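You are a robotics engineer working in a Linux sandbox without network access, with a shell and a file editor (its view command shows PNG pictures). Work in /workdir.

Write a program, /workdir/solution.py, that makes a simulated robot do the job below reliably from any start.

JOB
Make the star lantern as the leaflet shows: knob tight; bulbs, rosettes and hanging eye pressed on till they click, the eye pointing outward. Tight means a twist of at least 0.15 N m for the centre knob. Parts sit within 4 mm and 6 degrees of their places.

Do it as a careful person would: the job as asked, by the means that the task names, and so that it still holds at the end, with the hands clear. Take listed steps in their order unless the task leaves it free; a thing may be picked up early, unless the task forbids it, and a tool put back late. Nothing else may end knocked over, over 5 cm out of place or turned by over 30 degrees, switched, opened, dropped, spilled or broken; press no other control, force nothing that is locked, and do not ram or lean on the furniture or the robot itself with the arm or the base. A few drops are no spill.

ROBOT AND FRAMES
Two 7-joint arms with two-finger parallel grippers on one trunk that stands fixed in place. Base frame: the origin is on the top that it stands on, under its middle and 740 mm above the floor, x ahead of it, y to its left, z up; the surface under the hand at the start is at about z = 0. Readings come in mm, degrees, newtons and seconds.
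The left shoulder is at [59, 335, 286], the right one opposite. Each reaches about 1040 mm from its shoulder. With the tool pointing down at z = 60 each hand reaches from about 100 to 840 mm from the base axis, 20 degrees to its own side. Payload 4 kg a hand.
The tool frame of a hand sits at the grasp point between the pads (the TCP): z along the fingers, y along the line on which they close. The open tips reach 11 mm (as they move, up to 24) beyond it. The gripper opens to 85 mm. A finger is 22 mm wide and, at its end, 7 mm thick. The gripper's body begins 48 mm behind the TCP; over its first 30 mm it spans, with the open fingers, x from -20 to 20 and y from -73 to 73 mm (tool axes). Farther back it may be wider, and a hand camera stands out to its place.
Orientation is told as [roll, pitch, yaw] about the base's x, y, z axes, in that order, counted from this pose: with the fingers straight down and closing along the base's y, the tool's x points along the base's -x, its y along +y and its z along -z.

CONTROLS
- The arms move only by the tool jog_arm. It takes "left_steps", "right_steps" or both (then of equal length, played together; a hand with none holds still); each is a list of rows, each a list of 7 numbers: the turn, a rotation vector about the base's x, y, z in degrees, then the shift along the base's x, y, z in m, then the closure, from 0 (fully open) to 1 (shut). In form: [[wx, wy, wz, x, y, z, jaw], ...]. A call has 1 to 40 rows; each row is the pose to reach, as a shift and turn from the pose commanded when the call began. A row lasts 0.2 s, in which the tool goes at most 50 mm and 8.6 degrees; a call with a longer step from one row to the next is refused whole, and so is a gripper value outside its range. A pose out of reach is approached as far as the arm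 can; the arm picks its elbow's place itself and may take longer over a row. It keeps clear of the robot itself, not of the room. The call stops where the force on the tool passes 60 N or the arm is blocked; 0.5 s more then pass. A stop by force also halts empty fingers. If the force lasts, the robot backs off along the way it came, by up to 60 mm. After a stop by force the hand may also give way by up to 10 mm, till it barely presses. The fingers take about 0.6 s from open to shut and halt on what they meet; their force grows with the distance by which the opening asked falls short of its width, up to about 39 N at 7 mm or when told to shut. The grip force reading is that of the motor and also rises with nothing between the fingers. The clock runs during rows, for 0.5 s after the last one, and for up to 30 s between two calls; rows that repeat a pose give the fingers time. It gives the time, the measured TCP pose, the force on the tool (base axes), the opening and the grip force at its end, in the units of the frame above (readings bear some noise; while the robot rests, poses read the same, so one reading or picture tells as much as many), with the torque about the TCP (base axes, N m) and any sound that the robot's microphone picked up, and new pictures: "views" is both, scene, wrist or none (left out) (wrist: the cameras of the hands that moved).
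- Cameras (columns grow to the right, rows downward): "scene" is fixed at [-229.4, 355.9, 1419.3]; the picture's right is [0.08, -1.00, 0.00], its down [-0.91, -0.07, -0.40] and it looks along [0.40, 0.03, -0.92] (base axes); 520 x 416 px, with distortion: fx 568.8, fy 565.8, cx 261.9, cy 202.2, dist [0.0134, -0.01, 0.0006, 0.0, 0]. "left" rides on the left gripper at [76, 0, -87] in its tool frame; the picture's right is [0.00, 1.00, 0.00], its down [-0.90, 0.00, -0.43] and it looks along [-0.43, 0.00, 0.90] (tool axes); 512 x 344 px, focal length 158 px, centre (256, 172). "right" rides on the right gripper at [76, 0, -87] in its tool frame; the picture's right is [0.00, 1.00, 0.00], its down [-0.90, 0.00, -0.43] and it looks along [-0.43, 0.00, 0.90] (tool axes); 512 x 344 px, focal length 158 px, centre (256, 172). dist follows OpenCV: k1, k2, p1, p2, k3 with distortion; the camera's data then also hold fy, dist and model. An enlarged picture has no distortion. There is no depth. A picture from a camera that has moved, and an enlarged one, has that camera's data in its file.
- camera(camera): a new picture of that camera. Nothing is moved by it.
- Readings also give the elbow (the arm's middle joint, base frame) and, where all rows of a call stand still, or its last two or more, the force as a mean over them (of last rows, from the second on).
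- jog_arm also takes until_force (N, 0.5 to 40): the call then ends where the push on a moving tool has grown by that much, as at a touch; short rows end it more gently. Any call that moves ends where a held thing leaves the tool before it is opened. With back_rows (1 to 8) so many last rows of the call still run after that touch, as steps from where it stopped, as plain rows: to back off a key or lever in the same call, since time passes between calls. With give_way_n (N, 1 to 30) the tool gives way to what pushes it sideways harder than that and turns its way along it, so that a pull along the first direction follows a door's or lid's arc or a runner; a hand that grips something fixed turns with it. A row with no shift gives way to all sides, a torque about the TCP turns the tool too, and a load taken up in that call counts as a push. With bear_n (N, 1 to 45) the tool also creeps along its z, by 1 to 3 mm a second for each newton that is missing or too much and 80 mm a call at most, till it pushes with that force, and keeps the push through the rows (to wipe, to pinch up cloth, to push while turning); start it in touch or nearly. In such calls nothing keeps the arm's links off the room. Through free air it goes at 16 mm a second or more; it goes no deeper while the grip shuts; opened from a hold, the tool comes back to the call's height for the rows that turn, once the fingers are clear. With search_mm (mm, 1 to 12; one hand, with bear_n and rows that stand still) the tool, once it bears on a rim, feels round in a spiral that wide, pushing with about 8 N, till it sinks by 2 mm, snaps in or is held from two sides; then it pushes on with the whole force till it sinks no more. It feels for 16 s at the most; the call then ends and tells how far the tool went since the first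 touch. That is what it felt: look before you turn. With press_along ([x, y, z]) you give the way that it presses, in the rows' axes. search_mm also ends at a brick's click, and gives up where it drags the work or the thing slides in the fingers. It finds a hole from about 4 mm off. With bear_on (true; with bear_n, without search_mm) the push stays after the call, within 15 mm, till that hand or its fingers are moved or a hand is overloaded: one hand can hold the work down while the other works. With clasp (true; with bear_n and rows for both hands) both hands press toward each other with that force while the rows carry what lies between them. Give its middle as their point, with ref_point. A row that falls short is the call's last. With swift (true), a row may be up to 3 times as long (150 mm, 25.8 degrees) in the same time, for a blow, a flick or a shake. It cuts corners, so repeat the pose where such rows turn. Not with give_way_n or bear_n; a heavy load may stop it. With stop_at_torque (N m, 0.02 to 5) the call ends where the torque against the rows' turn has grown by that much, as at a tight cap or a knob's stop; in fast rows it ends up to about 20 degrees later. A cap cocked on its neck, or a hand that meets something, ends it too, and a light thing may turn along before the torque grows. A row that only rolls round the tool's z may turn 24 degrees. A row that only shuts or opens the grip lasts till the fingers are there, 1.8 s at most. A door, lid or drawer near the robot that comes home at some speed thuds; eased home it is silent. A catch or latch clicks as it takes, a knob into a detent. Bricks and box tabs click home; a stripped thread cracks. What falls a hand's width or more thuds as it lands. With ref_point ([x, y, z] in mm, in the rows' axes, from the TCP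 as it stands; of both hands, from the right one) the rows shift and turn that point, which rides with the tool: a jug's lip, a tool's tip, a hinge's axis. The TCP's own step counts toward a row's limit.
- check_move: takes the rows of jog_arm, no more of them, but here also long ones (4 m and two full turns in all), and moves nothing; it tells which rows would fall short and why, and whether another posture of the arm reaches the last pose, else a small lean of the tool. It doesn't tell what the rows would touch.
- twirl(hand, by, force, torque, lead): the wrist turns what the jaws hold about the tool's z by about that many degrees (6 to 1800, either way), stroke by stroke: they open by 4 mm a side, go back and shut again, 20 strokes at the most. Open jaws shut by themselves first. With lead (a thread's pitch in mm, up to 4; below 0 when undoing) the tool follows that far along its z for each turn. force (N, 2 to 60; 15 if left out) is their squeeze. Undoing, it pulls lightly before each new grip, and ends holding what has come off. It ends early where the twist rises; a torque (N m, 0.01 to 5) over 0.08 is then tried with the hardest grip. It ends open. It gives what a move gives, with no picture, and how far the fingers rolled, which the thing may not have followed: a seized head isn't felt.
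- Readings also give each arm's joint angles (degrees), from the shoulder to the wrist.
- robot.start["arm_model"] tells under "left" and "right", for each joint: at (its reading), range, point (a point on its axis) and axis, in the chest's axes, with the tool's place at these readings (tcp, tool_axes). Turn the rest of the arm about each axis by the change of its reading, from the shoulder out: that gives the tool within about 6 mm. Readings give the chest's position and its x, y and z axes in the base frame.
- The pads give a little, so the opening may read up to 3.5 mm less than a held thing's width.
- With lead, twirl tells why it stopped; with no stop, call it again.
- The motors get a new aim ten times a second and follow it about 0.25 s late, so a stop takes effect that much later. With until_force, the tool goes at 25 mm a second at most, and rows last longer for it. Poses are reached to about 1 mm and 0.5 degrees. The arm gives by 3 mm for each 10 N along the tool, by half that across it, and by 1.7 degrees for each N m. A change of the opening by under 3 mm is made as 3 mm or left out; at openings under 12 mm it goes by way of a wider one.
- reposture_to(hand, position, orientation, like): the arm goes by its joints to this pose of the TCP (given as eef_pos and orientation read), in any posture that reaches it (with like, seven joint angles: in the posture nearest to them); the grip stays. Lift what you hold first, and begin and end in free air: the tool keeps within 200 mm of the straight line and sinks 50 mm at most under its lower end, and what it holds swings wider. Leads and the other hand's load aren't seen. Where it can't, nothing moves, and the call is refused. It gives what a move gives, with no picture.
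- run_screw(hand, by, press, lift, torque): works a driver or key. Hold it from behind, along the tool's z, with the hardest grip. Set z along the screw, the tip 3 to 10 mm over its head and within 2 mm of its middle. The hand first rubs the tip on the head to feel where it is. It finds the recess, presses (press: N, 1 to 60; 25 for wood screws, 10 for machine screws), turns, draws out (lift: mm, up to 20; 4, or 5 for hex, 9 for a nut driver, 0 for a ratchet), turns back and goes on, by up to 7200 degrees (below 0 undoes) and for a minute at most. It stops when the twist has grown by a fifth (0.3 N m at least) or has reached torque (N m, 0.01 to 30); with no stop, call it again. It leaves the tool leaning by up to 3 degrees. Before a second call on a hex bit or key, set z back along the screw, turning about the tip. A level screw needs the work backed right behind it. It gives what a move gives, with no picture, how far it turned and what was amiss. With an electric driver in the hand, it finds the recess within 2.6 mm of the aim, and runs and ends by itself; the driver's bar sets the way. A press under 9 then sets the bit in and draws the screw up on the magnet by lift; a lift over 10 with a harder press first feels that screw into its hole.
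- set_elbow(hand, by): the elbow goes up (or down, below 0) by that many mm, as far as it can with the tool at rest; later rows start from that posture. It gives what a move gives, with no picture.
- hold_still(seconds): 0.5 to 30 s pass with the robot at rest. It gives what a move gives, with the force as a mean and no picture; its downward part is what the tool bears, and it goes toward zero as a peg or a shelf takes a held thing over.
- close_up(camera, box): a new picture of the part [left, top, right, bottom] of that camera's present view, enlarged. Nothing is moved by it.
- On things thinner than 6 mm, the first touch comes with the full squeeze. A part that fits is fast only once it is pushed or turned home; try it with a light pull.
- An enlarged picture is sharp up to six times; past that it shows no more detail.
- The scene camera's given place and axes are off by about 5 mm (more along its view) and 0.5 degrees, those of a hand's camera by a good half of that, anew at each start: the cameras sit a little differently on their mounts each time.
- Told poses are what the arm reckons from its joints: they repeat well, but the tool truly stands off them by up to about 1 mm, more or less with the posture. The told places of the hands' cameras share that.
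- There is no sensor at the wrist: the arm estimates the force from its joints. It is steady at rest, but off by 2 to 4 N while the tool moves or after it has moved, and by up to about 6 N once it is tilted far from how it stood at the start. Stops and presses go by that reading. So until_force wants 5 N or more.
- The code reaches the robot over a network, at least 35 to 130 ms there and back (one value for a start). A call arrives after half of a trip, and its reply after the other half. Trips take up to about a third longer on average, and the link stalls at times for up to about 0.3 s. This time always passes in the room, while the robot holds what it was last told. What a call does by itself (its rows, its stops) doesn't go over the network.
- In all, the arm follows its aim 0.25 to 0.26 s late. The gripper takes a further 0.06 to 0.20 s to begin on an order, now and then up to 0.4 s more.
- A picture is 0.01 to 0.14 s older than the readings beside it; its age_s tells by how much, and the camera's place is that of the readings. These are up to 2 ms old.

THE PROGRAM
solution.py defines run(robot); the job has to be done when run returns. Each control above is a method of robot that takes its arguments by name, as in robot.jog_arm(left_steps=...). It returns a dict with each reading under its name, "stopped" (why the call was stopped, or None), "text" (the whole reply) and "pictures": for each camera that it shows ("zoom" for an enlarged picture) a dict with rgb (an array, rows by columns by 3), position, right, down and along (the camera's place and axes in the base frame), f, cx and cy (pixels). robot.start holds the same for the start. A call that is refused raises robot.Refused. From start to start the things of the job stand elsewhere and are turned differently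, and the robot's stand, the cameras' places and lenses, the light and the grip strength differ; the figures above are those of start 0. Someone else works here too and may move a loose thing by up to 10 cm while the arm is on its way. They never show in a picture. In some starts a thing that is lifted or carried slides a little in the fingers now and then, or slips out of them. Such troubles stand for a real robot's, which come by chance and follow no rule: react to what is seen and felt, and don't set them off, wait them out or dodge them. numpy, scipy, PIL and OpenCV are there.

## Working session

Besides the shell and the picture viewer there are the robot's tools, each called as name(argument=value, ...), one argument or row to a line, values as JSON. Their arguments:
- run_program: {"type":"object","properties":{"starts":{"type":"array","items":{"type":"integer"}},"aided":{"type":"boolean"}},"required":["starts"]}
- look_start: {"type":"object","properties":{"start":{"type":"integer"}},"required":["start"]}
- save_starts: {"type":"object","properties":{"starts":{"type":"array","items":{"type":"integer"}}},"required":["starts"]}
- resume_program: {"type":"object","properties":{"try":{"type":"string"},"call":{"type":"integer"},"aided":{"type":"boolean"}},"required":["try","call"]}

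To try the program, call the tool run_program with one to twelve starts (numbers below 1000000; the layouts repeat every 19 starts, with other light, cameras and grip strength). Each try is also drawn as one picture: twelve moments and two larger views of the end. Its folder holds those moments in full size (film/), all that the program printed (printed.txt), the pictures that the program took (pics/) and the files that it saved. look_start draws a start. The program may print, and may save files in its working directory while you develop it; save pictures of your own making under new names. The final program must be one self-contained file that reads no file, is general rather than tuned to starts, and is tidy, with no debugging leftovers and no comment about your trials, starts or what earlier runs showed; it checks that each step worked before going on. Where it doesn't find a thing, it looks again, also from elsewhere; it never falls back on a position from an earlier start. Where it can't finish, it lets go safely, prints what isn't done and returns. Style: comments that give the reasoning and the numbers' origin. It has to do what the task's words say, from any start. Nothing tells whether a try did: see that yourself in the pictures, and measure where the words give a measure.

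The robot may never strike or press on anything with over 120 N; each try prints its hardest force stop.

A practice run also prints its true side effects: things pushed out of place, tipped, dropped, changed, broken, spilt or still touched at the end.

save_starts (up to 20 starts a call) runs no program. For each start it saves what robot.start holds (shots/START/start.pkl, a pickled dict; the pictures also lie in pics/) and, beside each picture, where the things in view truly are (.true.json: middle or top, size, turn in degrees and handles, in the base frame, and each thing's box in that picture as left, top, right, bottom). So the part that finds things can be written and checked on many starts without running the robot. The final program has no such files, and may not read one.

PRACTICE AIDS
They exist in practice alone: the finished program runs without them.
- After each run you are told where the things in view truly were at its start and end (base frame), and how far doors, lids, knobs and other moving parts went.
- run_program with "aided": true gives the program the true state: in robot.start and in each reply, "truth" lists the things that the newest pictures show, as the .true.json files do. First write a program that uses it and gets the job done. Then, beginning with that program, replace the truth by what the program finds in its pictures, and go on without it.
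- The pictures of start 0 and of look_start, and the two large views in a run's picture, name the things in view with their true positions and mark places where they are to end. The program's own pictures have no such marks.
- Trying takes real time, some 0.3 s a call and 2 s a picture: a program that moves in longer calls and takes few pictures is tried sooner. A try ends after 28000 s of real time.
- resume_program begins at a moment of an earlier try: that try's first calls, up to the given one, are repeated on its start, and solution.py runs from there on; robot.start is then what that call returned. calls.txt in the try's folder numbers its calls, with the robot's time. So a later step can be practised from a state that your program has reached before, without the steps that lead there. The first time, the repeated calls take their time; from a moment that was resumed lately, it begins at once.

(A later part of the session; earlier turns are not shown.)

```bash
cd /workdir; cat src/j_job.py; cat devrun.py; cat dev.py; cat ed.py; cat p
```

```text
# ---------------------------------------------------------------------------------------------
# The job
# ---------------------------------------------------------------------------------------------

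class Job(Workplace):
    def take(self, kind, plan):
        hand, pinch = plan.hand, plan.pinch
        self.travel(hand, shift(z=30) @ plan.start @ plan.grip, pinch.width + SPREAD)
        pose = self.measure_lying(hand.look(kind.middle(plan.start), kind.size + 30), kind, plan.start)
        if pose is None:
            raise Setback("it has been moved")
        goal = pose @ plan.grip
        hand.move(shift(z=22) @ goal, rest=1)
        hand.move(goal, step=5, rest=1, until_force=8)
        if hand.pose[2, 3] > goal[2, 3] + 2.5:
            hand.shunned.append(goal)
            raise Setback("the fingers came down on something")
        hand.open_to(0)
        # The pads give, so the opening reads up to 3.5 mm less than the part's width.
        if not -4.5 < hand.width - pinch.width < 1.5:
            hand.open_to(pinch.width + SPREAD)
            raise Setback("the fingers missed it")
        # The fingers push it to their middle.
        held = inverse(hand.pose) @ pose
        off_middle = carry(held @ inverse(kind.lying), pinch.point)[1]
        self.load = Load(hand, kind, pinch, hand.width, shift(y=-off_middle) @ held)
        self.check_move(hand.move(shift(z=35) @ hand.aim, step=12, rest=1))
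        self.measure_load(kind.solid)

    def measure_load(self, shape):
        """Measures how the part sits in the fingers."""
        hand, kind, pinch = self.load.hand, self.load.kind, self.load.pinch
        view = hand.look(kind.middle(self.load.pose), kind.size + 25)
        pivot = hand.pose @ shift(z=tip_reach(pinch.width) - pinch.depth)
        pose, share = fit_pose(view, shape, self.load.pose, pivot, (2, 1, 0.5, 0.5, 2, 3), (4, 2, 1.2, 1))
        if share > 0.4:
            self.load.held = inverse(hand.pose) @ pose
        return share > 0.4

    def let_go(self):
        hand, pinch, self.load = self.load.hand, self.load.pinch, None
        hand.open_to(pinch.width + SPREAD)
        hand.move(shift(z=35) @ hand.aim, step=12, rest=1)

    def put_down(self, spot):
        hand, kind = self.load.hand, self.load.kind
        goal = spot @ inverse(self.load.held)
        self.travel(hand, shift(z=8) @ goal)
        hand.move(shift(z=-3) @ goal, step=2, until_force=6)
        self.loose[kind][:1] = [kind.middle(spot)]
        self.let_go()

    def height_over(self, seat):
        return (inverse(self.frame @ seat) @ self.load.pose)[2, 3]

    def insert(self, seat):
        """Brings the load over its socket, post or peg and lowers it till it rests."""
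        hand, kind = self.load.hand, self.load.kind

        def tool(height):
            return self.frame @ shift(z=height) @ seat @ inverse(self.load.held)

        for _ in range(3):
            self.travel(hand, tool(kind.mouth + 20))
            if not self.fit_frame(hand):
                self.find_frame([hand])
                continue
            behind = dyed(None, bodies_of(moved(inverse(self.load.pose) @ self.frame, self.lantern())))
            self.measure_load(behind + kind.solid if kind.size > 100 else kind.shape)
            hand.move(tool(kind.mouth + 4), step=8, rest=1)
            hand.clicked = False
            hand.move(tool(kind.rest - 3), step=1.5, until_force=6)
            # Feeling round for the hole drags the frame along if the part is already in it.
            for _ in range(2):
                self.check_load()
                if self.height_over(seat) > kind.rest + 3:
                    hand.press(7, rows=2, search_mm=4)
            if self.height_over(seat) <= kind.rest + 3:
                return
        raise Setback("it wouldn't go on")

    def press_home(self, hand, seat):
        """Presses ever harder till it clicks, or till the part slides in the fingers."""
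        for force in (14, 19, 24, 29):
            if not hand.clicked and self.height_over(seat) > -2.5:
                hand.press(force)
        return hand.clicked

    def press_on_top(self, kind, seat):
        """Presses with the shut finger tips, for a part that slid in the fingers before it clicked."""
        top = [0, 0, np.vstack(bodies_of(kind.shape))[:, 2].max()]
        tools = np.array([tool_at(top, yaw, lean) @ shift(z=-tip_reach(0))
                          for lean in (0, 20, -20) for yaw in range(0, 360, 30)])
        costs = [effort(self.table, hand, self.frame @ seat @ tools, hand_balls(0)) + lean_of(tools) / 40
                 + 0.3 * hand.parked for hand in self.hands]
        hand, tool = self.hands[np.argmin(np.min(costs, 1))], tools[np.argmin(np.min(costs, 0))]
        self.travel(hand, self.frame @ seat @ shift(z=25) @ tool, 0.01)
        if not self.fit_frame(hand):
            raise Setback("the frame has moved")
        hand.move(self.frame @ seat @ shift(z=10) @ tool, step=8, rest=1)
        hand.clicked = False
        hand.move(self.frame @ seat @ shift(z=-3) @ tool, step=1.5, until_force=6)
        for force in (20, 28, 36):
            if not hand.clicked:
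                hand.press(force)
        hand.move(shift(z=35) @ hand.aim, step=12, rest=1)
        return hand.clicked

    def screw_tight(self, hand):
        """Runs the knob down its thread, then tightens it while pressing the frame on the table."""
        rolled = 0
        while rolled < 12 * 360:
            reply = hand.note(self.robot.twirl(hand=hand.side, by=360 if rolled else 1800, lead=1.0, torque=0.15))
            hand.resync()
            rolled += max(reply["fingers rolled"], 120)
            if not reply["stopped"]:
                continue
            hand.open_to(0)
            hand.press(12, rows=2)
            if all(hand.move(hand.aim @ turn(z=angle), swing=2, bear_n=12, stop_at_torque=0.25)["stopped"]
                   for angle in (50, 16)):
                return
        raise Setback("it wouldn't get tight")

    def check_seated(self, hand, kind, seat):
        self.fit_frame(hand)
        due = self.frame @ seat
        behind = dyed(None, bodies_of(moved(inverse(seat), self.lantern())))
        view = hand.look(kind.middle(due), kind.size + 25)
        pose, share = fit_pose(view, behind + kind.solid if kind.size > 100 else kind.shape, due, due,
                               (1, 1, 2, 2, 2, 3), (4, 2, 1.2, 1))

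    def mount(self, kind, seat):
        for _ in range(3):
            pose = self.find(kind)
            plan = choose_plan(self.table, self.hands, kind, pose, levelled(self.frame) @ seat)
            self.take(kind, plan)
            if plan.direct:
                break
            self.put_down(plan.goal)
        else:
            raise Setback("no grip suits it")
        seat = inverse(levelled(self.frame)) @ plan.goal
        self.insert(seat)
        home = True
        if kind is CENTRE_KNOB:
            self.screw_tight(plan.hand)
        elif kind.rest > 0:
            home = self.press_home(plan.hand, seat)
        self.let_go()
        self.loose[kind].pop(0)
        self.check_seated(plan.hand, kind, seat)
        if not home and not self.press_on_top(kind, seat):
            print(f"{kind.name}: no click")
        self.mounted.append((kind, seat))
        for hand in self.hands:
            hand.shunned.clear()
        self.restack()

    def recover(self):
        """After a setback: lays down what is still held, and notes where to look for what isn't."""
        if not self.load:
            return
        hand, kind = self.load.hand, self.load.kind
        if self.load.lost:
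            self.loose[kind][:1] = [kind.middle(self.load.pose) * [1, 1, 0] + [0, 0, 8]]
            self.load = None
            return
        spots = spots_for(self.table, kind, self.load.pose[:3, 3])
        costs = grip_costs(self.table, hand, spots, inverse(self.load.held)[None], self.load.pinch.width)[..., 0]
        costs += np.linspace(0, 0.5, len(spots))[:, None]
        self.put_down(spots[np.unravel_index(costs.argmin(), costs.shape)])

    def persist(self, what, step, *arguments):
        """Tries the step until it works; False if it doesn't."""
        for _ in range(6):
            try:
                self.recover()
                step(*arguments)
                return True
            except Setback as setback:
                print(f"{what}: {setback}")
        return False

    def prepare(self):
        self.first_survey()
        self.find_frame(self.hands, range(0, 360, 6))
        for hand in sorted(self.hands, key=lambda hand: hand.parked):
            self.calibrate(hand)

    def build(self):
        if self.persist("frame", self.prepare):
            for kind, seat in STEPS[len(self.mounted):]:
                if not self.persist(kind.name, self.mount, kind, seat):
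                    break
        for hand in sorted(self.hands, key=lambda hand: hand.parked):
            self.persist("hands clear", self.park, hand)
        if len(self.mounted) < len(STEPS):
            print("Not done:", ", ".join(kind.name for kind, _ in STEPS[len(self.mounted):]))


def run(robot):
    Job(robot).build()


# ---- dev only ----
import pickle as _pk, time as _tm
_lg=open('log.txt','w')
np.set_printoptions(precision=1,suppress=True,linewidth=200)
def P(*a): print(*a,file=_lg,flush=True)
_st={'n':0,'job':None,'pic':''}
class Spy:
    def __init__(s,r): s.r=r; s.start=r.start; s.Refused=r.Refused; s.last=r.start
    def __getattr__(s,name):
        f=getattr(s.r,name)
        def g(**k):
            try: out=f(**k)
            except s.Refused as e: P('   REFUSED',name,k.get('hand'),np.round(k.get('position',0)),np.round(k.get('like',0)),str(e)[:100]); raise
            _st['n']+=1
            for c,p in (out.get('pictures') or {}).items():
                nm=_st['pic']=f"p{_st['n']:04d}"; j=_st['job']
                q={a:b for a,b in p.items()}; q['rgb']=cv2.imencode('.png',p['rgb'])[1]
                q['reply']={a:b for a,b in s.last.items() if a not in('pictures','truth','arm_model')}; q['side']=k['camera']; q['truth']=out.get('truth')
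                if j and j.load and q['truth']:
                    m=j.load.kind.middle(j.load.pose); tr=q['truth']['things'] if isinstance(q['truth'],dict) else q['truth']
                    t=min(tr,key=lambda t:length(t['centre']-m),default=None)
                    if t and length(t['centre']-m)<30: _st['tr']=f" true {t['centre']-m}"
                if j:
                    h=j.hands[k['camera']=='right']; q.update(mount=h.mount,gains=h.gains,frame=j.frame,mounted=[(a.name,b) for a,b in j.mounted],load=j.load and (j.load.kind.name,j.load.held))
                _pk.dump(q,open(nm+'.pkl','wb'))
            if name=='check_move' and 'fall short' in out['text']: P('   short:',out['text'][:230])
            if 'left_eef_pos' in out:
                s.last=out; sd=k.get('hand') or ('left' if 'left_steps' in k else 'right')
                opt={a:b for a,b in k.items() if not a.endswith('_steps') and a not in('press_along','hand','position','orientation','like')}
                ex=[l for l in out['text'].split('\n') if not l.startswith(('time_s','left_','right_','chest ','stopped')) and 'joints allow' not in l]
                if name=='reposture_to' and np.abs(np.array(out[sd+'_joint angles'])-k['like']).max()>40: ex.append(f"like {np.round(k['like'])} got {np.round(out[sd+'_joint angles'])}")
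                if (opt or out['stopped'] or ex) and not (opt=={'until_force':8} and not out['stopped'] and not ex):
                    j=_st['job']; h=''
                    if j and j.load and _st.get('seat') is not None:
                        j.load.hand.note(out); h=(inverse(j.frame@_st['seat'])@j.load.pose)[:3,3]
                    P(f"   c{_st['n']} t{out['time_s']:.0f}",name[:5],opt,h,'F',out[sd+'_force'],'Mz',out[sd+'_moment'][2],'w',out[sd+'_gripper_width'],out[sd+'_finger_force'],(out['stopped'] or '')[:130].replace('stopped in ','').replace('the force on the tool changed by as much as was asked; the commanded pose now lies on the row','touch').split("'s lin")[0],ex or '')
            return out
        return g
def six(a,b):
    d=inverse(a)@b; return np.r_[d[:3,3],rotation_vector(d)]
import inspect as _in
_fp=fit_pose
def fit_pose(view,shape,guess,pivot,spread,reaches):
    p,s=_fp(view,shape,guess,pivot,spread,reaches); d=inverse(pivot)@p@inverse(guess)@pivot
    P('  ',_st['pic'],_in.stack()[1].function,f'{s:.2f}',np.r_[d[:3,3],rotation_vector(d)],_st.pop('tr','')); return p,s
_fo=fit_outlines
def fit_outlines(views,*a):
    x,s=_fo(views,*a)
    if len(views)>1: P('   calib',len(views),f'{s:.2f}',np.round(x,2).tolist())
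    return x,s
_lo=locate
def locate(view,kind,point,radius):
    p,s=_lo(view,kind,point,radius)
    if _in.stack()[1].function!='sightings': P('  ',_st['pic'],'locate',point[:2],f'{s:.2f}',kind.middle(p)[:2])
    return p,s
_cp=choose_plan
def choose_plan(table,hands,kind,pose,seat):
    p=_cp(table,hands,kind,pose,seat); h=p.hand; b=hand_balls(p.pinch.width+SPREAD)
    f=lambda T:f'lean {lean_of(T):.0f} str {h.strain(T):.2f} intr {table.intrusion(T,b):.2f}'
    P(f'   plan {p.cost:.2f}',h.side,'direct' if p.direct else f'RELAY{kind.pinches.index(p.pinch)} {p.goal[:2,3]}','|',f(p.start@p.grip),'|',f(p.goal@p.grip)); return p
_mo=Job.mount
def _mount(s,kind,seat):
    if _st['n']>1300: raise SystemExit
    _st['seat']=None; P(f"== {len(s.mounted)} {kind.name} c{_st['n']} t{s.robot.last['time_s']:.0f} frame",s.frame[:2,3],f'{heading(s.frame):.1f}')
    _pk.dump(dict(frame=s.frame,mounted=[(KINDS.index(k),q) for k,q in s.mounted],loose=[s.loose[k] for k in KINDS],hands=[(h.mount,h.gains,h.parked,h.jaw,h.aim) for h in s.hands],table=(np.packbits(s.table.bare),np.packbits(s.table.foreign),cv2.imencode('.png',s.table.tall.astype(np.uint16))[1])),open(f"state{_st['n']}.pk",'wb'))
    try: return _mo(s,kind,seat)
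    except Setback as e: P('   SETBACK',f"c{_st['n']}",e); raise
Job.mount=_mount
_ins=Job.insert
def _insert(s,seat): _st['seat']=seat; return _ins(s,seat)
Job.insert=_insert
_run=run
def run(robot):
    import os
    global Job
    spy=Spy(robot); J=Job
    if 'arm_model' not in robot.start:
        d,n=open('/workdir/resume.txt').read().split(); now=robot.start
        spy.start=_pk.load(open(f"/workdir/shots/{int(d.split('start')[1])%19}/start.pkl",'rb')); spy.last=now; _st['n']=int(n)
        q=_pk.load(open(f'/workdir/runs/{d}/state{n}.pk','rb')); j=J(spy); _st['job']=j
        j.frame=q['frame']; j.mounted=[(KINDS[k],p) for k,p in q['mounted']]; j.loose=dict(zip(KINDS,q['loose']))
        for h,v in zip(j.hands,q['hands']): h.note(now); h.mount,h.gains,h.parked,h.jaw,h.aim=v
        t=j.table; t.bare,t.foreign=(np.unpackbits(b)[:t.bare.size].reshape(t.bare.shape)>0 for b in q['table'][:2]); t.tall=cv2.imdecode(q['table'][2],-1).astype(float); j.restack()
        j.prepare=lambda:None
    else:
        j=J(spy); _st['job']=j
    Job=lambda r:j
    try: _run(spy)
    except SystemExit: pass
    finally: P('END',len(j.mounted),f"c{_st['n']} t{spy.last['time_s']:.0f}",'frame',j.frame[:2,3],f'{heading(j.frame):.1f}','cpu',round(_tm.process_time()))
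import glob,pickle,os,sys,json,types,time
from mont import mont
for f in sorted(glob.glob('/workdir/src/[a-y]*.py')): exec(compile(open(f).read(),f,'exec'))
np.set_printoptions(precision=2,suppress=True,linewidth=160)
def ld(d,n): return pickle.load(open(glob.glob(f'/workdir/runs/{d}/{n}.pkl' if os.path.isdir(f'/workdir/runs/{d}') else f'/workdir/runs/{d}*/{n}.pkl')[0],'rb'))
def draw(view,shape,pose,k=1,im=None):
    if im is None: im=cv2.resize(np.clip(view.rgb[:,:,::-1],0,255).astype(np.uint8),None,fx=k,fy=k,interpolation=cv2.INTER_CUBIC)
    ic=inverse(view.eye)@pose
    p,n,c=outline(view,shape,ic,3.0)
    if len(p)==0: return im
    px=view.to_pixels(carry(ic,p)); o=find_edges(view,px,n,c,3)
    for q,oo in zip(px,o):
        col=(0,0,255) if not np.isfinite(oo) else (0,255,0) if abs(oo)<1.2 else (0,255,255)
        cv2.circle(im,tuple(np.round(((q+.5)*k-.5)*8).astype(int)),int(5*k),col,-1,shift=3)
    return im
def fit_dims(views,make,d0,placing,nx,reaches=(3,2,1,1,.7),ds=3.0,xs=None):
    """joint fit of dims and poses; samples are re-expressed on the vertices by nearest segment"""
    from scipy.optimize import least_squares
    d=np.array(d0,float); x=np.zeros(nx); xs=np.full(nx,10.) if xs is None else np.array(xs,float)
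    for reach in reaches:
        M=[]
        sh=make(d); shs=[make(d+e*0.01) for e in np.eye(len(d))]
        V=np.vstack([c for _,c in sh]); dV=np.stack([(np.vstack([c for _,c in s])-V)/0.01 for s in shs],-1)
        for v,ic in zip(views,placing(x)):
            p,n,c=outline(v,sh,ic,3.0)
            if not len(p): M.append(None); continue
            # find supporting vertex pairs
            A=[];B=[];o=0
            for _,cn in sh:
                r=cv2.convexHull(v.to_pixels(carry(ic,cn)).astype(np.float32),returnPoints=False)[:,0]; A+=list(r+o); B+=list(np.roll(r,-1)+o); o+=len(cn)
            A=np.array(A);B=np.array(B); E=V[B]-V[A]
            t=np.clip(((p[:,None]-V[A])*E).sum(-1)/np.maximum((E*E).sum(-1),1e-9),0,1); k=np.linalg.norm(V[A]+t[...,None]*E-p[:,None],axis=-1).argmin(1); t=t[np.arange(len(p)),k]
            dp=dV[A[k]]*(1-t)[:,None,None]+dV[B[k]]*t[:,None,None]
            s=carry(ic,p); px=v.to_pixels(s); off=find_edges(v,px,n,c,int(np.clip(reach*v.f/np.median(s[:,2]),3,60))); ok=np.isfinite(off)
            M.append((p[ok],dp[ok],n[ok],((px*n).sum(1)+off)[ok]))
        def res(y):
            return np.concatenate([(v.to_pixels(carry(ic,m[0]+m[1]@(y[nx:]-d)))*m[2]).sum(1)-m[3] for v,ic,m in zip(views,placing(y[:nx]),M) if m]+[(y[nx:]-d0)/ds,y[:nx]/xs])
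        y=np.r_[x,d]
        for it in range(4):
            e=res(y); w=1/np.sqrt(1+(e/max(1,reach*1.5))**2)/3; w[-len(y):]=1
            r=least_squares(lambda y:res(y)*w,y,max_nfev=3); y=r.x
        x=y[:nx]; d=y[nx:]; r.fun=res(y)
    print('n',len(r.fun),'median px',np.median(np.abs(r.fun)))
    return x,d
def pose_of(r,side):
    p=shift(*r[side+'_eef_pos']); p[:3,:3]=Rotation.from_euler('xyz',r[side+'_orientation'],degrees=True).as_matrix()@DOWN[:3,:3]; return p
def view_of(d,n,side,mount=np.eye(4),gains=(1,1,1)):
    p=ld(d,n); T=pose_of(p['reply'],side)
    return View(p,mount,gains,[carry(T,b) for b in finger_bodies(p['reply'][side+'_gripper_width'])]),T
def shade(v,im=None):
    if im is None: im=np.clip(v.rgb[:,:,::-1]*1.3,0,255).astype(np.uint8).copy()
    cv2.drawContours(im,cv2.findContours(cv2.resize(v.blind,im.shape[1::-1]),cv2.RETR_LIST,cv2.CHAIN_APPROX_NONE)[0],-1,(255,0,255),1); return im
ML=nudge([-3.29,-1.72,0.08,0.09,0.16,-0.07]); MR=nudge([-1.18,-0.3,2.08,0.02,0.14,0.08])
def classes(v):
    im=np.zeros((*v.size,3),np.uint8)
    for n,c in dict(solid=(128,0,128),table=(90,60,30),white=(255,255,255),wood=(60,110,160),gold=(0,170,200),yellow=(0,255,255),green=(0,200,0),red=(0,0,255),pink=(200,120,255),blue=(255,80,0)).items(): im[v.masks[n]]=c
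    im[v.blind>0]//=3
    return im

def start_of(n): return pickle.load(open(f'/workdir/shots/{n%19}/start.pkl','rb'))
def truth_of(n):
    out={}
    for f in glob.glob(f'/workdir/shots/{n%19}/pics/*.true.json'):
        for t in json.load(open(f))['things']: out[(t['name'],tuple(t['centre']))]=t
    return list(out.values())
def survey_of(run,n):
    s=start_of(n); vs=[]
    for f in sorted(glob.glob(f'/workdir/runs/{run}_start{n}/[lr][0-9].pkl')):
        nm=os.path.basename(f)[:-4]; side='left' if nm[0]=='l' else 'right'
        vs.append(view_of(f'{run}_start{n}',nm,side,np.eye(4),Hand(types.SimpleNamespace(start=s),side).gains)[0])
    return vs

def pv(run,n,hide_load=False):
    """view + record of a picture saved by the dev build"""
    p=pickle.load(open(f'/workdir/runs/{run}/p{int(n):04d}.pkl','rb')); p['rgb']=cv2.imdecode(p['rgb'],-1)
    T=pose_of(p['reply'],p['side']); p['T']=T
    hid=[carry(T,b) for b in finger_bodies(p['reply'][p['side']+'_gripper_width'])]
    KN={k.name:k for k in KINDS}
    p['mounted']=[(KN[a],b) for a,b in p.get('mounted',[])]
    if p.get('load'):
        p['load']=(KN[p['load'][0]],p['load'][1])
        if hide_load: hid+=bodies_of(moved(T@p['load'][1],p['load'][0].shape))
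    return View(p,p.get('mount',np.eye(4)),p.get('gains',np.ones(3)),hid),p
def raw(v): return np.clip(v.rgb[:,:,::-1],0,255).astype(np.uint8).copy()
def show(run,ns,cols=3,cls=False,size=(512,344)):
    ims=[]
    for n in ns:
        v,p=pv(run,n); im=raw(v); cv2.putText(im,str(n),(3,14),0,.5,(0,255,255),1); ims.append(im)
        if cls: ims.append(classes(v))
    mont(ims,cols,size=size)
def lantern(p):
    parts=[carry(seat,b) for k,seat in p['mounted'] for b in bodies_of(k.shape)]
    return [("red", TAB), *dyed("solid", WHEEL + STUDS + parts)]
def wire(v,im,bodies,col=(0,255,255),k=1):
    for b in bodies:
        if carry(v.inward,b)[:,2].min()<15: continue
        h=cv2.convexHull(np.round(((v.project(b)+.5)*k-.5)*8).astype(np.int32)); cv2.polylines(im,[h],True,col,1,cv2.LINE_AA,3)
    return im
def sub(f,a,b,n=1):
    s=open(f).read(); assert s.count(a)>=1,(f,a); open(f,'w').write(s.replace(a,b) if n==0 else s.replace(a,b,n))
def between(f,a,b,new):
    s=open(f).read(); i=s.index(a); j=s.index(b,i) if b else len(s); open(f,'w').write(s[:i]+new+s[j:])
import glob
A,B,C,D,E,F,G,H,I,J=sorted(glob.glob('/workdir/src/[a-j]*.py')); R='/workdir/devrun.py'
#!/bin/bash
# run a python snippet from stdin with dev imported
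cd /workdir; (echo "from dev import *"; cat) > /workdir/_snip.py; python3 /workdir/_snip.py "$@"
```

```bash
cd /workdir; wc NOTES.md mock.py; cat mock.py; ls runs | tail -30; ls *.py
```

```text
  30  814 5019 NOTES.md
  18   90 1201 mock.py
  48  904 6220 total
# dry run of the code paths with a fake robot that replays black-box kinematics (no pictures of worth)
from dev import *
s=start_of(15)
class Fake:
    Refused=type('Refused',(Exception,),{})
    def __init__(f): f.start=s; f.r={k:v for k,v in s.items() if k not in('pictures',)}; f.r['stopped']=None; f.H={k:Hand(f,k) for k in('left','right')}
    def put(f,side,T,q=None,w=None):
        f.r=dict(f.r); f.r[side+'_eef_pos']=T[:3,3]; f.r[side+'_orientation']=Rotation.from_matrix(T[:3,:3]@DOWN[:3,:3]).as_euler('xyz',degrees=True)
        if q is not None: f.r[side+'_joint angles']=q
        if w is not None: f.r[side+'_gripper_width']=w
        return f.r
    def reposture_to(f,hand,position,orientation,like):
        print('rep',hand,np.round(position),np.round(like)); return f.put(hand,pose_of({hand+'_eef_pos':position,hand+'_orientation':orientation},hand),like)
    def jog_arm(f,**k):
        side='left' if 'left_steps' in k else 'right'; r=k[side+'_steps'][-1]; T=pose_of(f.r,side); N=turn(*r[:3])@T; N[:3,3]=T[:3,3]+np.array(r[3:6])*1000
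        return f.put(side,N,None,85*(1-r[6]))
    def camera(f,camera): return {'pictures':s['pictures']}
j=Job(Fake()); j.look_from(STATIONS,290)
012_start5
012_start6
012_start7
012_start8
012_start9
013_start15
014_start0
014_start10
014_start11
014_start12
014_start13
014_start14
014_start16
014_start17
014_start18
015_start15
016_start15
017_start0
017_start1
017_start12
017_start14
017_start2
017_start3
017_start4
017_start5
017_start6
017_start7
017_start8
017_start9
018_start7
_snip.py
dev.py
devrun.py
ed.py
ex6.py
ex7.py
mock.py
mont.py
solution.py
t1.py
t2.py
t3.py
t4.py
t5.py
t6.py
```

```bash
cd /workdir; grep -n "def sweep" -A48 old/src_v1/*.py | cut -d- -f3- | head -110; cat ex7.py | head -70
```

```text
old/src_v1/e_hand.py:164:    def sweep(self, start, goal):
        """Poses on a curve round the shoulder that never winds the wrist against its stop."""
        rolled = self.senses @ self.joints[[4, 6]]
        first, last = self.polar(start, rolled), self.polar(goal, self.posture(goal)[2])
        marks = [self.from_polar(first + (last - first) * part) for part in np.linspace(0, 1, 9)]
        need = max(max(length(b[:3, 3] - a[:3, 3]) / 42, length(rotation_vector(b @ inverse(a))) / 8)
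                   for a, b in zip(marks, marks[1:]))
        count = max(1, math.ceil(8 * need))
        return [self.from_polar(first + (last - first) * k / count) for k in range(1, count + 1)]

    def fingers(self):
        return [carry(self.pose, body) for body in finger_bodies(self.width)]

    def look(self, point=None, span=None, hidden=()):
        """A picture; with a point, enlarged so that `span` mm round it fill its height."""
        height, width = self.lens["rgb"].shape[:2]
        if point is None:
            picture = self.robot.camera(camera=self.side)["pictures"][self.side]
        else:
            seen = carry(inverse(self.pose @ self.camera @ self.mount), point)
            scale = self.lens["f"] / max(seen[2], 1.0)
            box = np.array([width, height]) / np.clip(height / (span * scale), 1.05, 6.0)
            middle = np.array([self.lens["cx"], self.lens["cy"]]) + seen[:2] * scale
            corner = np.clip(middle - box / 2, 0, [width, height] - box)
            edges = [int(v) for v in (*corner, *(corner + box))]
            picture = self.robot.close_up(camera=self.side, box=edges)["pictures"]["zoom"]
        return View(picture, self.mount, self.gains, [*hidden, *self.fingers()])


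def run(robot):
    spy=Spy(robot); H={k:Hand(spy,k) for k in('left','right')}
    def go(h,g,q,tag=''):
        t=spy.last['time_s']; q0=h.joints
        try: r=h.swing_to(g,q)
        except robot.Refused as e: return False
        P(tag,h.side,g[:3,3].round(),f"dt {r['time_s']-t:.1f} maxdq {np.abs(h.joints-q0).max():.0f}",'err',(h.joints-q).round()); return True
    for h in H.values(): g=h.station(*STATIONS[0]); go(h,g,h.postures(g)[0][0])
    C=_pk.load(open('/workdir/ref.pk','rb')); h=H['right']
    for k in (1,3,7):
        side,T,q0,a,b=C[k]; P('case',k)
        def home():
            if not go(h,at_height(T,250),q0,'home'):
                for f in (.33,.66): q=h.joints+(q0-h.joints)*.5; go(h,at_height(h.pose_at(q),250),q,'via')
                go(h,at_height(T,250),q0,'home')
            h.move(at_height(T,100)); P('  at',h.joints)
        home(); g=h.pose_at(b); g[:3,3]=a
        if not go(h,g,b,'direct'):
            if go(h,shift(z=100)@g,b,'goal higher'): home()
            h.move(at_height(T,200))
            if go(h,g,b,'start higher') or go(h,shift(z=100)@g,b,'both higher'): home()
            for q in np.linspace(h.joints,b,5)[1:]: go(h,at_height(h.pose_at(q),105),q,'step')
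```

```bash
cd /workdir; cat runs/018_start7/log.txt | cut -c1-250; sed -n 128,164p old/src_v1/e_hand.py; grep -n "def reach\|def travel" -A32 old/src_v1/i_work.py | cut -c1-140 | head -90
```

```text
 left [283. 655. 290.] dt 8.0 maxdq 143 err [ 9.  0.  9. -0.  1.  0. -1.]
 right [ 283. -655.  290.] dt 7.8 maxdq 143 err [ 6.  0.  7. -0.  0. -0.  1.]
case 1
   c3 t23 repos {}  F [-0.1, 1.5, 2.5] Mz -0.3 w 85.3 0.1  ['like [ 84.  53.   5. 113. -62. -44.  13.] got [ 77.  28.  -4. 109. -91. -43.  56.]']
home right [355. 195. 250.] dt 7.0 maxdq 126 err [ -6. -24.  -9.  -4. -29.   1.  42.]
  at [ 78.2  47.3  -3.  113.3 -67.1 -47.4  23.1]
direct right [345. 162. 101.] dt 4.6 maxdq 79 err [  2. -13.   5.  -2.  11.  14. -12.]
case 3
   c6 t36 repos {}  F [0.5, -1.0, 1.4] Mz -0.12 w 85.3 0.2  ['like [ 35.  53.  -4. 113.  64. -45. -15.] got [ 44.  28.   8. 109.  92. -45. -57.]']
home right [380. 178. 250.] dt 6.7 maxdq 119 err [  8. -25.  12.  -4.  28.  -0. -42.]
  at [ 43.2  47.    7.8 113.4  68.2 -50.2 -25.3]
direct right [535. -76. 104.] dt 4.6 maxdq 77 err [ -0. -14.   1.  -3. -14.  16.  15.]
case 7
home right [233. 180. 250.] dt 5.8 maxdq 98 err [  3. -24.   4.  -4.  20.  -2. -33.]
  at [ 50.1  47.    8.7 113.6  87.4 -58.3 -24.5]
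direct right [523. -29. 118.] dt 4.6 maxdq 78 err [ -7. -13.  -7.  -3.  -4.  17.   7.]
        elbow_axis = unit(np.cross([0, 0, 1], line))
        cosine = np.clip((self.fore ** 2 + span ** 2 - self.upper ** 2) / (2 * self.fore * span), -1, 1)
        forearm = (line * cosine + np.cross(elbow_axis, line) * np.sqrt(1 - cosine ** 2)) / span
        bend = np.arccos(np.clip(dot(forearm, fingers), -1, 1))
        # The elbow's axis, swung along the shortest way from the forearm to the fingers.
        halfway = unit(forearm + fingers)
        carried = elbow_axis - 2 * dot(elbow_axis, halfway)[..., None] * halfway
        roll = np.arctan2(dot(np.cross(carried, across), fingers), dot(carried, across))
        return room, np.degrees(bend), np.degrees(roll)

    def strain(self, poses):
        """0 for an easy pose, 1 and over for one that the arm can't be trusted to reach.

        The wrist bends by up to 117 degrees; near the end of its roll the elbow has to swing out.
        """
        room, bend, roll = self.posture(poses)
        return np.maximum.reduce([0 * room, (60 - room) / 50, (bend - 85) / 25, (np.abs(roll) - 130) / 100])

    def polar(self, pose, roll):
        """The pose as the wrist's bearing and distance from the shoulder, the TCP's height, the tool's
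        lean (two numbers) and its twist, this counted on through full turns as the joints' roll is."""
        line = pose[:3, 3] - self.wrist * pose[:3, 2] - self.shoulder
        bearing = math.degrees(math.atan2(line[1], line[0]))
        seen = turn(z=-bearing) @ pose
        lean = np.cross([0, 0, -1], seen[:3, 2])
        lean *= math.degrees(math.atan2(length(lean), -seen[2, 2])) / max(length(lean), 1e-9)
        twist = -heading(turn(*-lean) @ seen)
        return np.array([bearing, length(line[:2]), pose[2, 3], *lean[:2], roll + wrap(twist - roll)])

    def from_polar(self, numbers):
        bearing, distance, height, lean_x, lean_y, twist = numbers
        pose = turn(z=bearing) @ turn(lean_x, lean_y) @ turn(z=180 - twist) @ DOWN
        pose[:3, 3] = self.shoulder + carry(turn(z=bearing), [distance, 0, 0]) + self.wrist * pose[:3, 2]
        pose[2, 3] = height
        return pose

    def sweep(self, start, goal):
81:    def travel(self, hand, goal):
82-        for other in self.hands:
83-            if other is not hand:
84-                self.park(other)
85-        # Where the arm can't get there as it stands, it may from the easy posture in front of it.
86-        if not (self.follow_route(hand, goal)
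87-                or self.follow_route(hand, hand.station(0, 420, 0, 220)) and self.follow_route(hand, goal)):
88-            hand.shunned.append(goal)
89-            raise Setback("the arm couldn't reach")
90-
91-    def park(self, hand):
92-        if not hand.parked:
93-            hand.set_opening(FULL_OPENING)
94-            goal = hand.station(*STATIONS[0])
95-            if not self.follow_route(hand, goal):
96-                hand.move(at_height(hand.aim, goal[2, 3]))
97-                hand.play(hand.sweep(hand.aim, goal))
98-            hand.parked = True
99-
100-    def go_over(self, point, distance, hands, avoid=None):
101-        """Brings a camera over the point, with another turn than the pose `avoid`. Gives its hand."""
102-        choices = []
103-        for hand in hands:
104-            for lean in (CAMERA_LEAN, 5, 45):
105-                poses = viewpoints(hand, point, distance, lean)
106-                swing = np.abs(hand.posture(poses)[2] - hand.posture(hand.aim)[2])
107-                cost = effort(self.table, hand, poses, hand_balls(FULL_OPENING)) + swing / 600
108-                # The hand that can reach down there is likely to be the one that takes the part.
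109-                cost += abs(lean - CAMERA_LEAN) / 50 + 0.5 * hand.parked
110-                cost += 0.7 * min(hand.strain(viewpoints(hand, point, 130, 0)).min(), 1)
111-                if avoid is not None:
112-                    cost += 3 * ((poses[:, :3, :3] * avoid[:3, :3]).sum((1, 2)) > 1.5)
113-                choices.append((cost.min(), hand, poses[cost.argmin()]))
```

```bash
cd /workdir; grep -c REFUSED runs/017_*/log.txt; sed -n 1,110p runs/017_start3/log.txt | cut -c1-200
```

```text
runs/017_start0/log.txt:10
runs/017_start1/log.txt:0
runs/017_start12/log.txt:6
runs/017_start14/log.txt:42
runs/017_start2/log.txt:51
runs/017_start3/log.txt:1
runs/017_start4/log.txt:8
runs/017_start5/log.txt:2
runs/017_start6/log.txt:43
runs/017_start7/log.txt:13
runs/017_start8/log.txt:0
runs/017_start9/log.txt:17
   p0047 fit_frame 0.98 [-1.5 -2.1  1.6  0.  -0.   0. ] 
   calib 6 0.99 [-0.31, -3.63, 0.08, 0.85, 3.31, 3.1, -0.05, -0.1, -0.07]
   calib 6 0.99 [1.49, 4.78, 0.06, -0.34, 0.96, -0.57, -0.0, -0.13, -0.08]
== 0 yellow point c102 t232 frame [396.  465.1] 0.2
   p0111 locate [109.8 684.3] 0.86 [113.6 676.6]
   p0111 measure_lying 0.94 [ 1.1  0.4  0.  -0.  -0.  -5.3] 
   plan 0.14 left direct | lean 20 str 0.02 intr 0.00 | lean 20 str 0.01 intr 0.00
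   p0115 measure_lying 1.00 [ 0.1  0.3  0.  -0.  -0.  -0.1] 
   p0120 measure_load 0.99 [ 0.9 -0.2 -0.   0.  -0.9 -0.6]  true [-0.1 -0.1  0.3]
   p0125 fit_frame 0.95 [-2.2 -4.9  0.2 -0.   0.  -0.1]  true [-1.  -0.2 -0.3]
   p0126 measure_load 1.00 [-0.4 -0.   0.   0.   0.1  0.3]  true [-1.  -0.2 -0.3]
   c128 t284 jog_a {'until_force': 6} [0.2 0.2 0.3] F [1.1, -4.8, 6.0] Mz -0.4 w 12.2 40.1  
   p0131 fit_frame 0.89 [-0.1  0.2  0.3  0.  -0.  -0. ] 
   p0132 check_seated 1.00 [-0.2 -0.1  0.3  0.   0.  -0.1] 
== 1 red point c132 t286 frame [393.8 460.3] -0.0
   p0137 locate [499.8 738.7] 0.94 [495.1 731.4]
   p0137 measure_lying 1.00 [-0.4  0.9  0.   0.   0.   2.4] 
   plan 0.14 left direct | lean 0 str 0.09 intr 0.00 | lean 0 str 0.03 intr 0.00
   p0141 measure_lying 1.00 [-0.2  0.3  0.   0.   0.  -0.1] 
   p0146 measure_load 0.90 [ 0.1  0.4  0.  -0.   0.  -0.1]  true [-0.5  0.1 -0. ]
   p0151 fit_frame 0.98 [ 0.9 -0.9  0.5  0.1  0.  -0. ]  true [-0.2 -0.   0.2]
   p0152 measure_load 0.93 [ 1.  -0.2  0.   0.   0.2 -0.3]  true [-0.2 -0.   0.2]
   c154 t324 jog_a {'until_force': 6} [ 0.2 -0.3 -0.5] F [1.4, -2.4, 2.2] Mz -0.15 w 12.2 40.2 row 14 (left hand): touch 
   p0157 fit_frame 0.92 [-0.5 -0.4  0.5  0.1  0.   0.1] 
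   p0158 check_seated 1.00 [ 0.3  0.2 -0.1  0.   0.  -0.4] 
== 2 red point c158 t326 frame [394.2 459. ] 0.1
   p0163 locate [327.5 867.2] 0.84 [326.3 861. ]
   p0163 measure_lying 1.00 [-0.   0.7  0.   0.   0.   5.7] 
   plan 0.23 left direct | lean 20 str 0.08 intr 0.00 | lean 20 str 0.03 intr 0.00
   p0167 measure_lying 0.99 [ 0.  -0.2  0.   0.   0.   0. ] 
   p0172 measure_load 0.91 [ 0.3  0.2  0.  -0.  -0.1  0.7]  true [-0.   0.3  0.1]
   p0176 fit_frame 0.98 [ 0.1  1.8  0.3  0.   0.  -0. ]  true [-0.8  1.  -0.1]
   p0177 measure_load 0.98 [ 0.  -0.2 -0.   0.  -0.5 -0.1]  true [0.2 1.  0.9]
   c179 t359 jog_a {'until_force': 6} [ 0.2  0.1 -0. ] F [0.3, -2.8, 0.6] Mz -0.07 w 12.2 40.0 row 14 (left hand): touch 
   p0182 fit_frame 0.90 [ 0.  -0.1  0.4  0.   0.  -0. ] 
   p0183 check_seated 0.99 [-0.1  0.1  0.1  0.   0.1  0.3] 
== 3 green point c183 t362 frame [394.4 460.7] 0.0
   p0189 locate [385.5 699.5] 0.93 [381.6 697.4]
   p0189 measure_lying 1.00 [ 0.5  1.4  0.   0.   0.  -2.8] 
   plan 0.19 left direct | lean 20 str 0.02 intr 0.00 | lean 20 str 0.05 intr 0.00
   p0192 measure_lying 0.99 [-0.2  0.4  0.  -0.   0.  -0.2] 
   p0197 measure_load 0.79 [-0.6 -0.6 -0.2  0.   0.2 -0.2]  true [ 0.2 -0.  -0. ]
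   p0201 fit_frame 0.91 [ 1.3 -1.4  0.1  0.1  0.1  0. ]  true [-0.1 -0.8 -0.7]
   p0202 measure_load 0.99 [-0.4  0.5 -0.1  0.   0.1  0.1]  true [-0.1 -0.8 -0.7]
   c204 t396 jog_a {'until_force': 6} [0.4 0.3 0.4] F [1.9, -3.9, 2.5] Mz -0.31 w 12.2 40.3 row 14 (left hand): touch 
   p0207 fit_frame 0.80 [ 0.3 -0.2 -0.1  0.1  0.1  0. ] 
   p0208 check_seated 0.99 [ 0.3  0.1  0.3  0.2 -0.   0.2] 
== 4 green point c208 t398 frame [396.  459.1] 0.1
   p0213 locate [546.3 899.8] 0.94 [540.9 894.1]
   p0213 measure_lying 1.00 [-1.4 -0.3  0.  -0.   0.  -0.6] 
   plan 0.25 left direct | lean 20 str 0.10 intr 0.00 | lean 20 str 0.01 intr 0.00
   p0217 measure_lying 0.91 [ 0.1 -0.4  0.  -0.   0.   0. ] 
   p0222 measure_load 0.84 [ 0.6  0.  -0.   0.  -0.2  0.5]  true [-0.3  0.   0.2]
   p0227 fit_frame 0.88 [-0.3  2.2  0.2 -0.1  0.   0.2]  true [-0.9 -0.5  0.6]
   p0228 measure_load 0.98 [-0.8 -0.6 -0.2  0.   0.9  0.2]  true [-0.9 -0.5  0.6]
   c230 t435 jog_a {'until_force': 6} [-0.2  0.5 -0.1] F [3.1, -4.7, -0.1] Mz -0.32 w 12.2 40.4 row 14 (left hand): touch 
   p0233 fit_frame 0.78 [-0.3 -0.3 -0.  -0.1  0.   0. ] 
   p0234 check_seated 0.99 [ 0.   0.5  0.3  0.1 -0.1  0.5] 
== 5 bulb c234 t438 frame [395.3 461. ] 0.3
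   p0242 locate [188.5 370.1] 0.92 [192.4 377.7]
   p0242 measure_lying 0.84 [-0.1  0.   0.  -0.   0.   1.1] 
   plan 3.39 left RELAY0 [502.5 635.7] | lean 55 str 0.25 intr 0.00 | lean 55 str 0.10 intr 0.00
   p0250 measure_lying 0.82 [ 0.  -0.2  0.  -0.   0.  -0.3] 
   p0255 measure_load 0.74 [ 0.6  0.1  0.  -0.  -0.3  0.1]  true [ 0.2 -0.5 -0. ]
   c262 t502 jog_a {'until_force': 6}  F [0.3, -3.5, 0.6] Mz -0.12 w 16.6 40.0 row 6 (left hand): touch 
   p0270 locate [499.9 640.1] 0.94 [506.3 645.7]
   p0270 measure_lying 0.95 [ 0.6 -0.5  0.   0.   0.  -0.7] 
   plan 0.65 left direct | lean 55 str 0.09 intr 0.00 | lean 35 str 0.00 intr 0.00
   p0274 measure_lying 0.99 [-0.8  0.9  0.   0.   0.  -0.3] 
   p0279 measure_load 0.98 [ 1.   0.  -0.   0.  -1.  -0.2]  true [ 0.9 -0.2  0.1]
   p0284 fit_frame 0.97 [-1.2 -1.  -0.1 -0.   0.1 -0.1]  true [-0.6  0.  -0. ]
   p0285 measure_load 0.48 [ 0.2 -0.8 -0.1  0.  -0.4  0.8]  true [-0.6  0.  -0. ]
   c287 t546 jog_a {'until_force': 6} [-0.4 -0.2  2. ] F [2.5, -5.1, 1.8] Mz -0.65 w 16.6 39.9 row 13 (left hand): touch 
   c288 t547 jog_a {'bear_n': 14} [-0.5 -0.3  1.6] F [1.8, -4.7, 15.2] Mz -0.62 w 16.6 39.8  
   c289 t548 jog_a {'bear_n': 19} [-0.8 -0.8  0.6] F [1.2, -5.4, 19.1] Mz -0.69 w 16.6 39.8  ['heard: snap']
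   p0292 fit_frame 0.97 [ 0.   0.1 -0.1 -0.   0.1  0. ] 
   p0293 check_seated 0.34 [-0.1  0.2  0.7  0.1 -0.3  0.1] 
== 6 bulb c293 t551 frame [394.1 460.1] 0.2
   p0298 locate [569.5  73.5] 0.91 [568.6  89.4]
   p0298 measure_lying 0.98 [-0.2 -0.   0.  -0.   0.   0.1] 
   plan 0.95 left direct | lean 35 str 0.09 intr 0.00 | lean 55 str 0.01 intr 0.11
   p0302 measure_lying 0.94 [-0.3  0.2  0.  -0.   0.  -0.7] 
   p0307 measure_load 0.91 [ 0.3  0.  -0.1  0.  -0.2 -1.7]  true [0.1 0.5 0.3]
   c310 t582 repos {} [52.8 21.4 62.1] F [3.2, -2.0, 1.6] Mz -0.44 w 0.0 31.7 stopped (left hand): the held thing left the tool; the commanded pose is now the measured one ['heard: thud, thud']
   SETBACK c310 it slipped out of the fingers
== 6 bulb c310 t582 frame [394.1 460.1] 0.2
   p0315 locate [432.5 462.6] -0.50 [417.9 482.7]
   p0316 locate [335.3 355.5] 0.34 [334.9 353.4]
   p0322 locate [432.5 462.6] -0.54 [453.4 465.7]
   p0323 locate [333.9 356.3] 0.63 [334.  355.1]
   p0323 measure_lying 0.76 [ 0.7 -0.1 -0.  -0.  -0.  -4.4] 
   plan 4.72 right RELAY2 [217.5 315.7] | lean 20 str 0.01 intr 0.38 | lean 20 str 0.06 intr 0.00
   p0331 measure_lying 0.69 [ 0.5  1.1  0.  -0.  -0.   2.1] 
   p0336 measure_load 0.50 [ 0.4 -0.7 -0.  -0.   0.  -0.5]  true [-0.3 -0.2 -0.2]
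   c341 t643 jog_a {'until_force': 6}  F [-1.3, -1.9, 4.8] Mz 0.23 w 35.8 39.5  
   p0348 locate [220.1 320.1] 0.91 [230.4 319.7]
   p0348 measure_lying 0.94 [ 0.  -0.2  0.   0.  -0.   2.3] 
   plan 1.75 left direct | lean 55 str 0.25 intr 0.32 | lean 35 str 0.01 intr 0.00
   p0356 measure_lying 0.98 [-0.  -0.5  0.  -0.   0.   0.3] 
   p0361 measure_load 0.93 [ 0.8 -0.2 -0.   0.  -0.8  0.1]  true [ 0.  -0.1  0.5]
   p0366 fit_frame 0.98 [ 0.3 -0.5  0.2 -0.1  0.1 -0.1]  true [ 0.2 -0.9  0.5]
   p0367 measure_load 0.49 [-0.3 -0.6 -0.1  0.  -0.5  0.1]  true [ 0.2 -0.9  0.5]
   c369 t695 jog_a {'until_force': 6} [-0.   0.1  1.4] F [1.6, -2.7, 2.4] Mz -0.31 w 16.6 39.9 row 13 (left hand): touch 
   c370 t696 jog_a {'bear_n': 14} [-0.2  0.   1.1] F [-0.3, -2.9, 14.2] Mz -0.31 w 16.6 40.0  
   c371 t698 jog_a {'bear_n': 19} [-0.2 -0.4  0.2] F [-2.8, -1.7, 18.7] Mz -0.16 w 16.6 39.5  ['heard: snap']
   p0374 fit_frame 0.98 [-0.1  0.3  0.1 -0.1  0.1  0. ] 
   p0375 check_seated 0.39 [ 0.  -0.3  0.4 -0.  -0.1 -0.1] 
== 7 bulb c375 t700 frame [394.3 459.9] 0.1
   p0380 locate [675.8 184.1] 0.82 [667.9 184.5]
   p0380 measure_lying 0.93 [ 0.1  0.6  0.  -0.   0.   6.1] 
```

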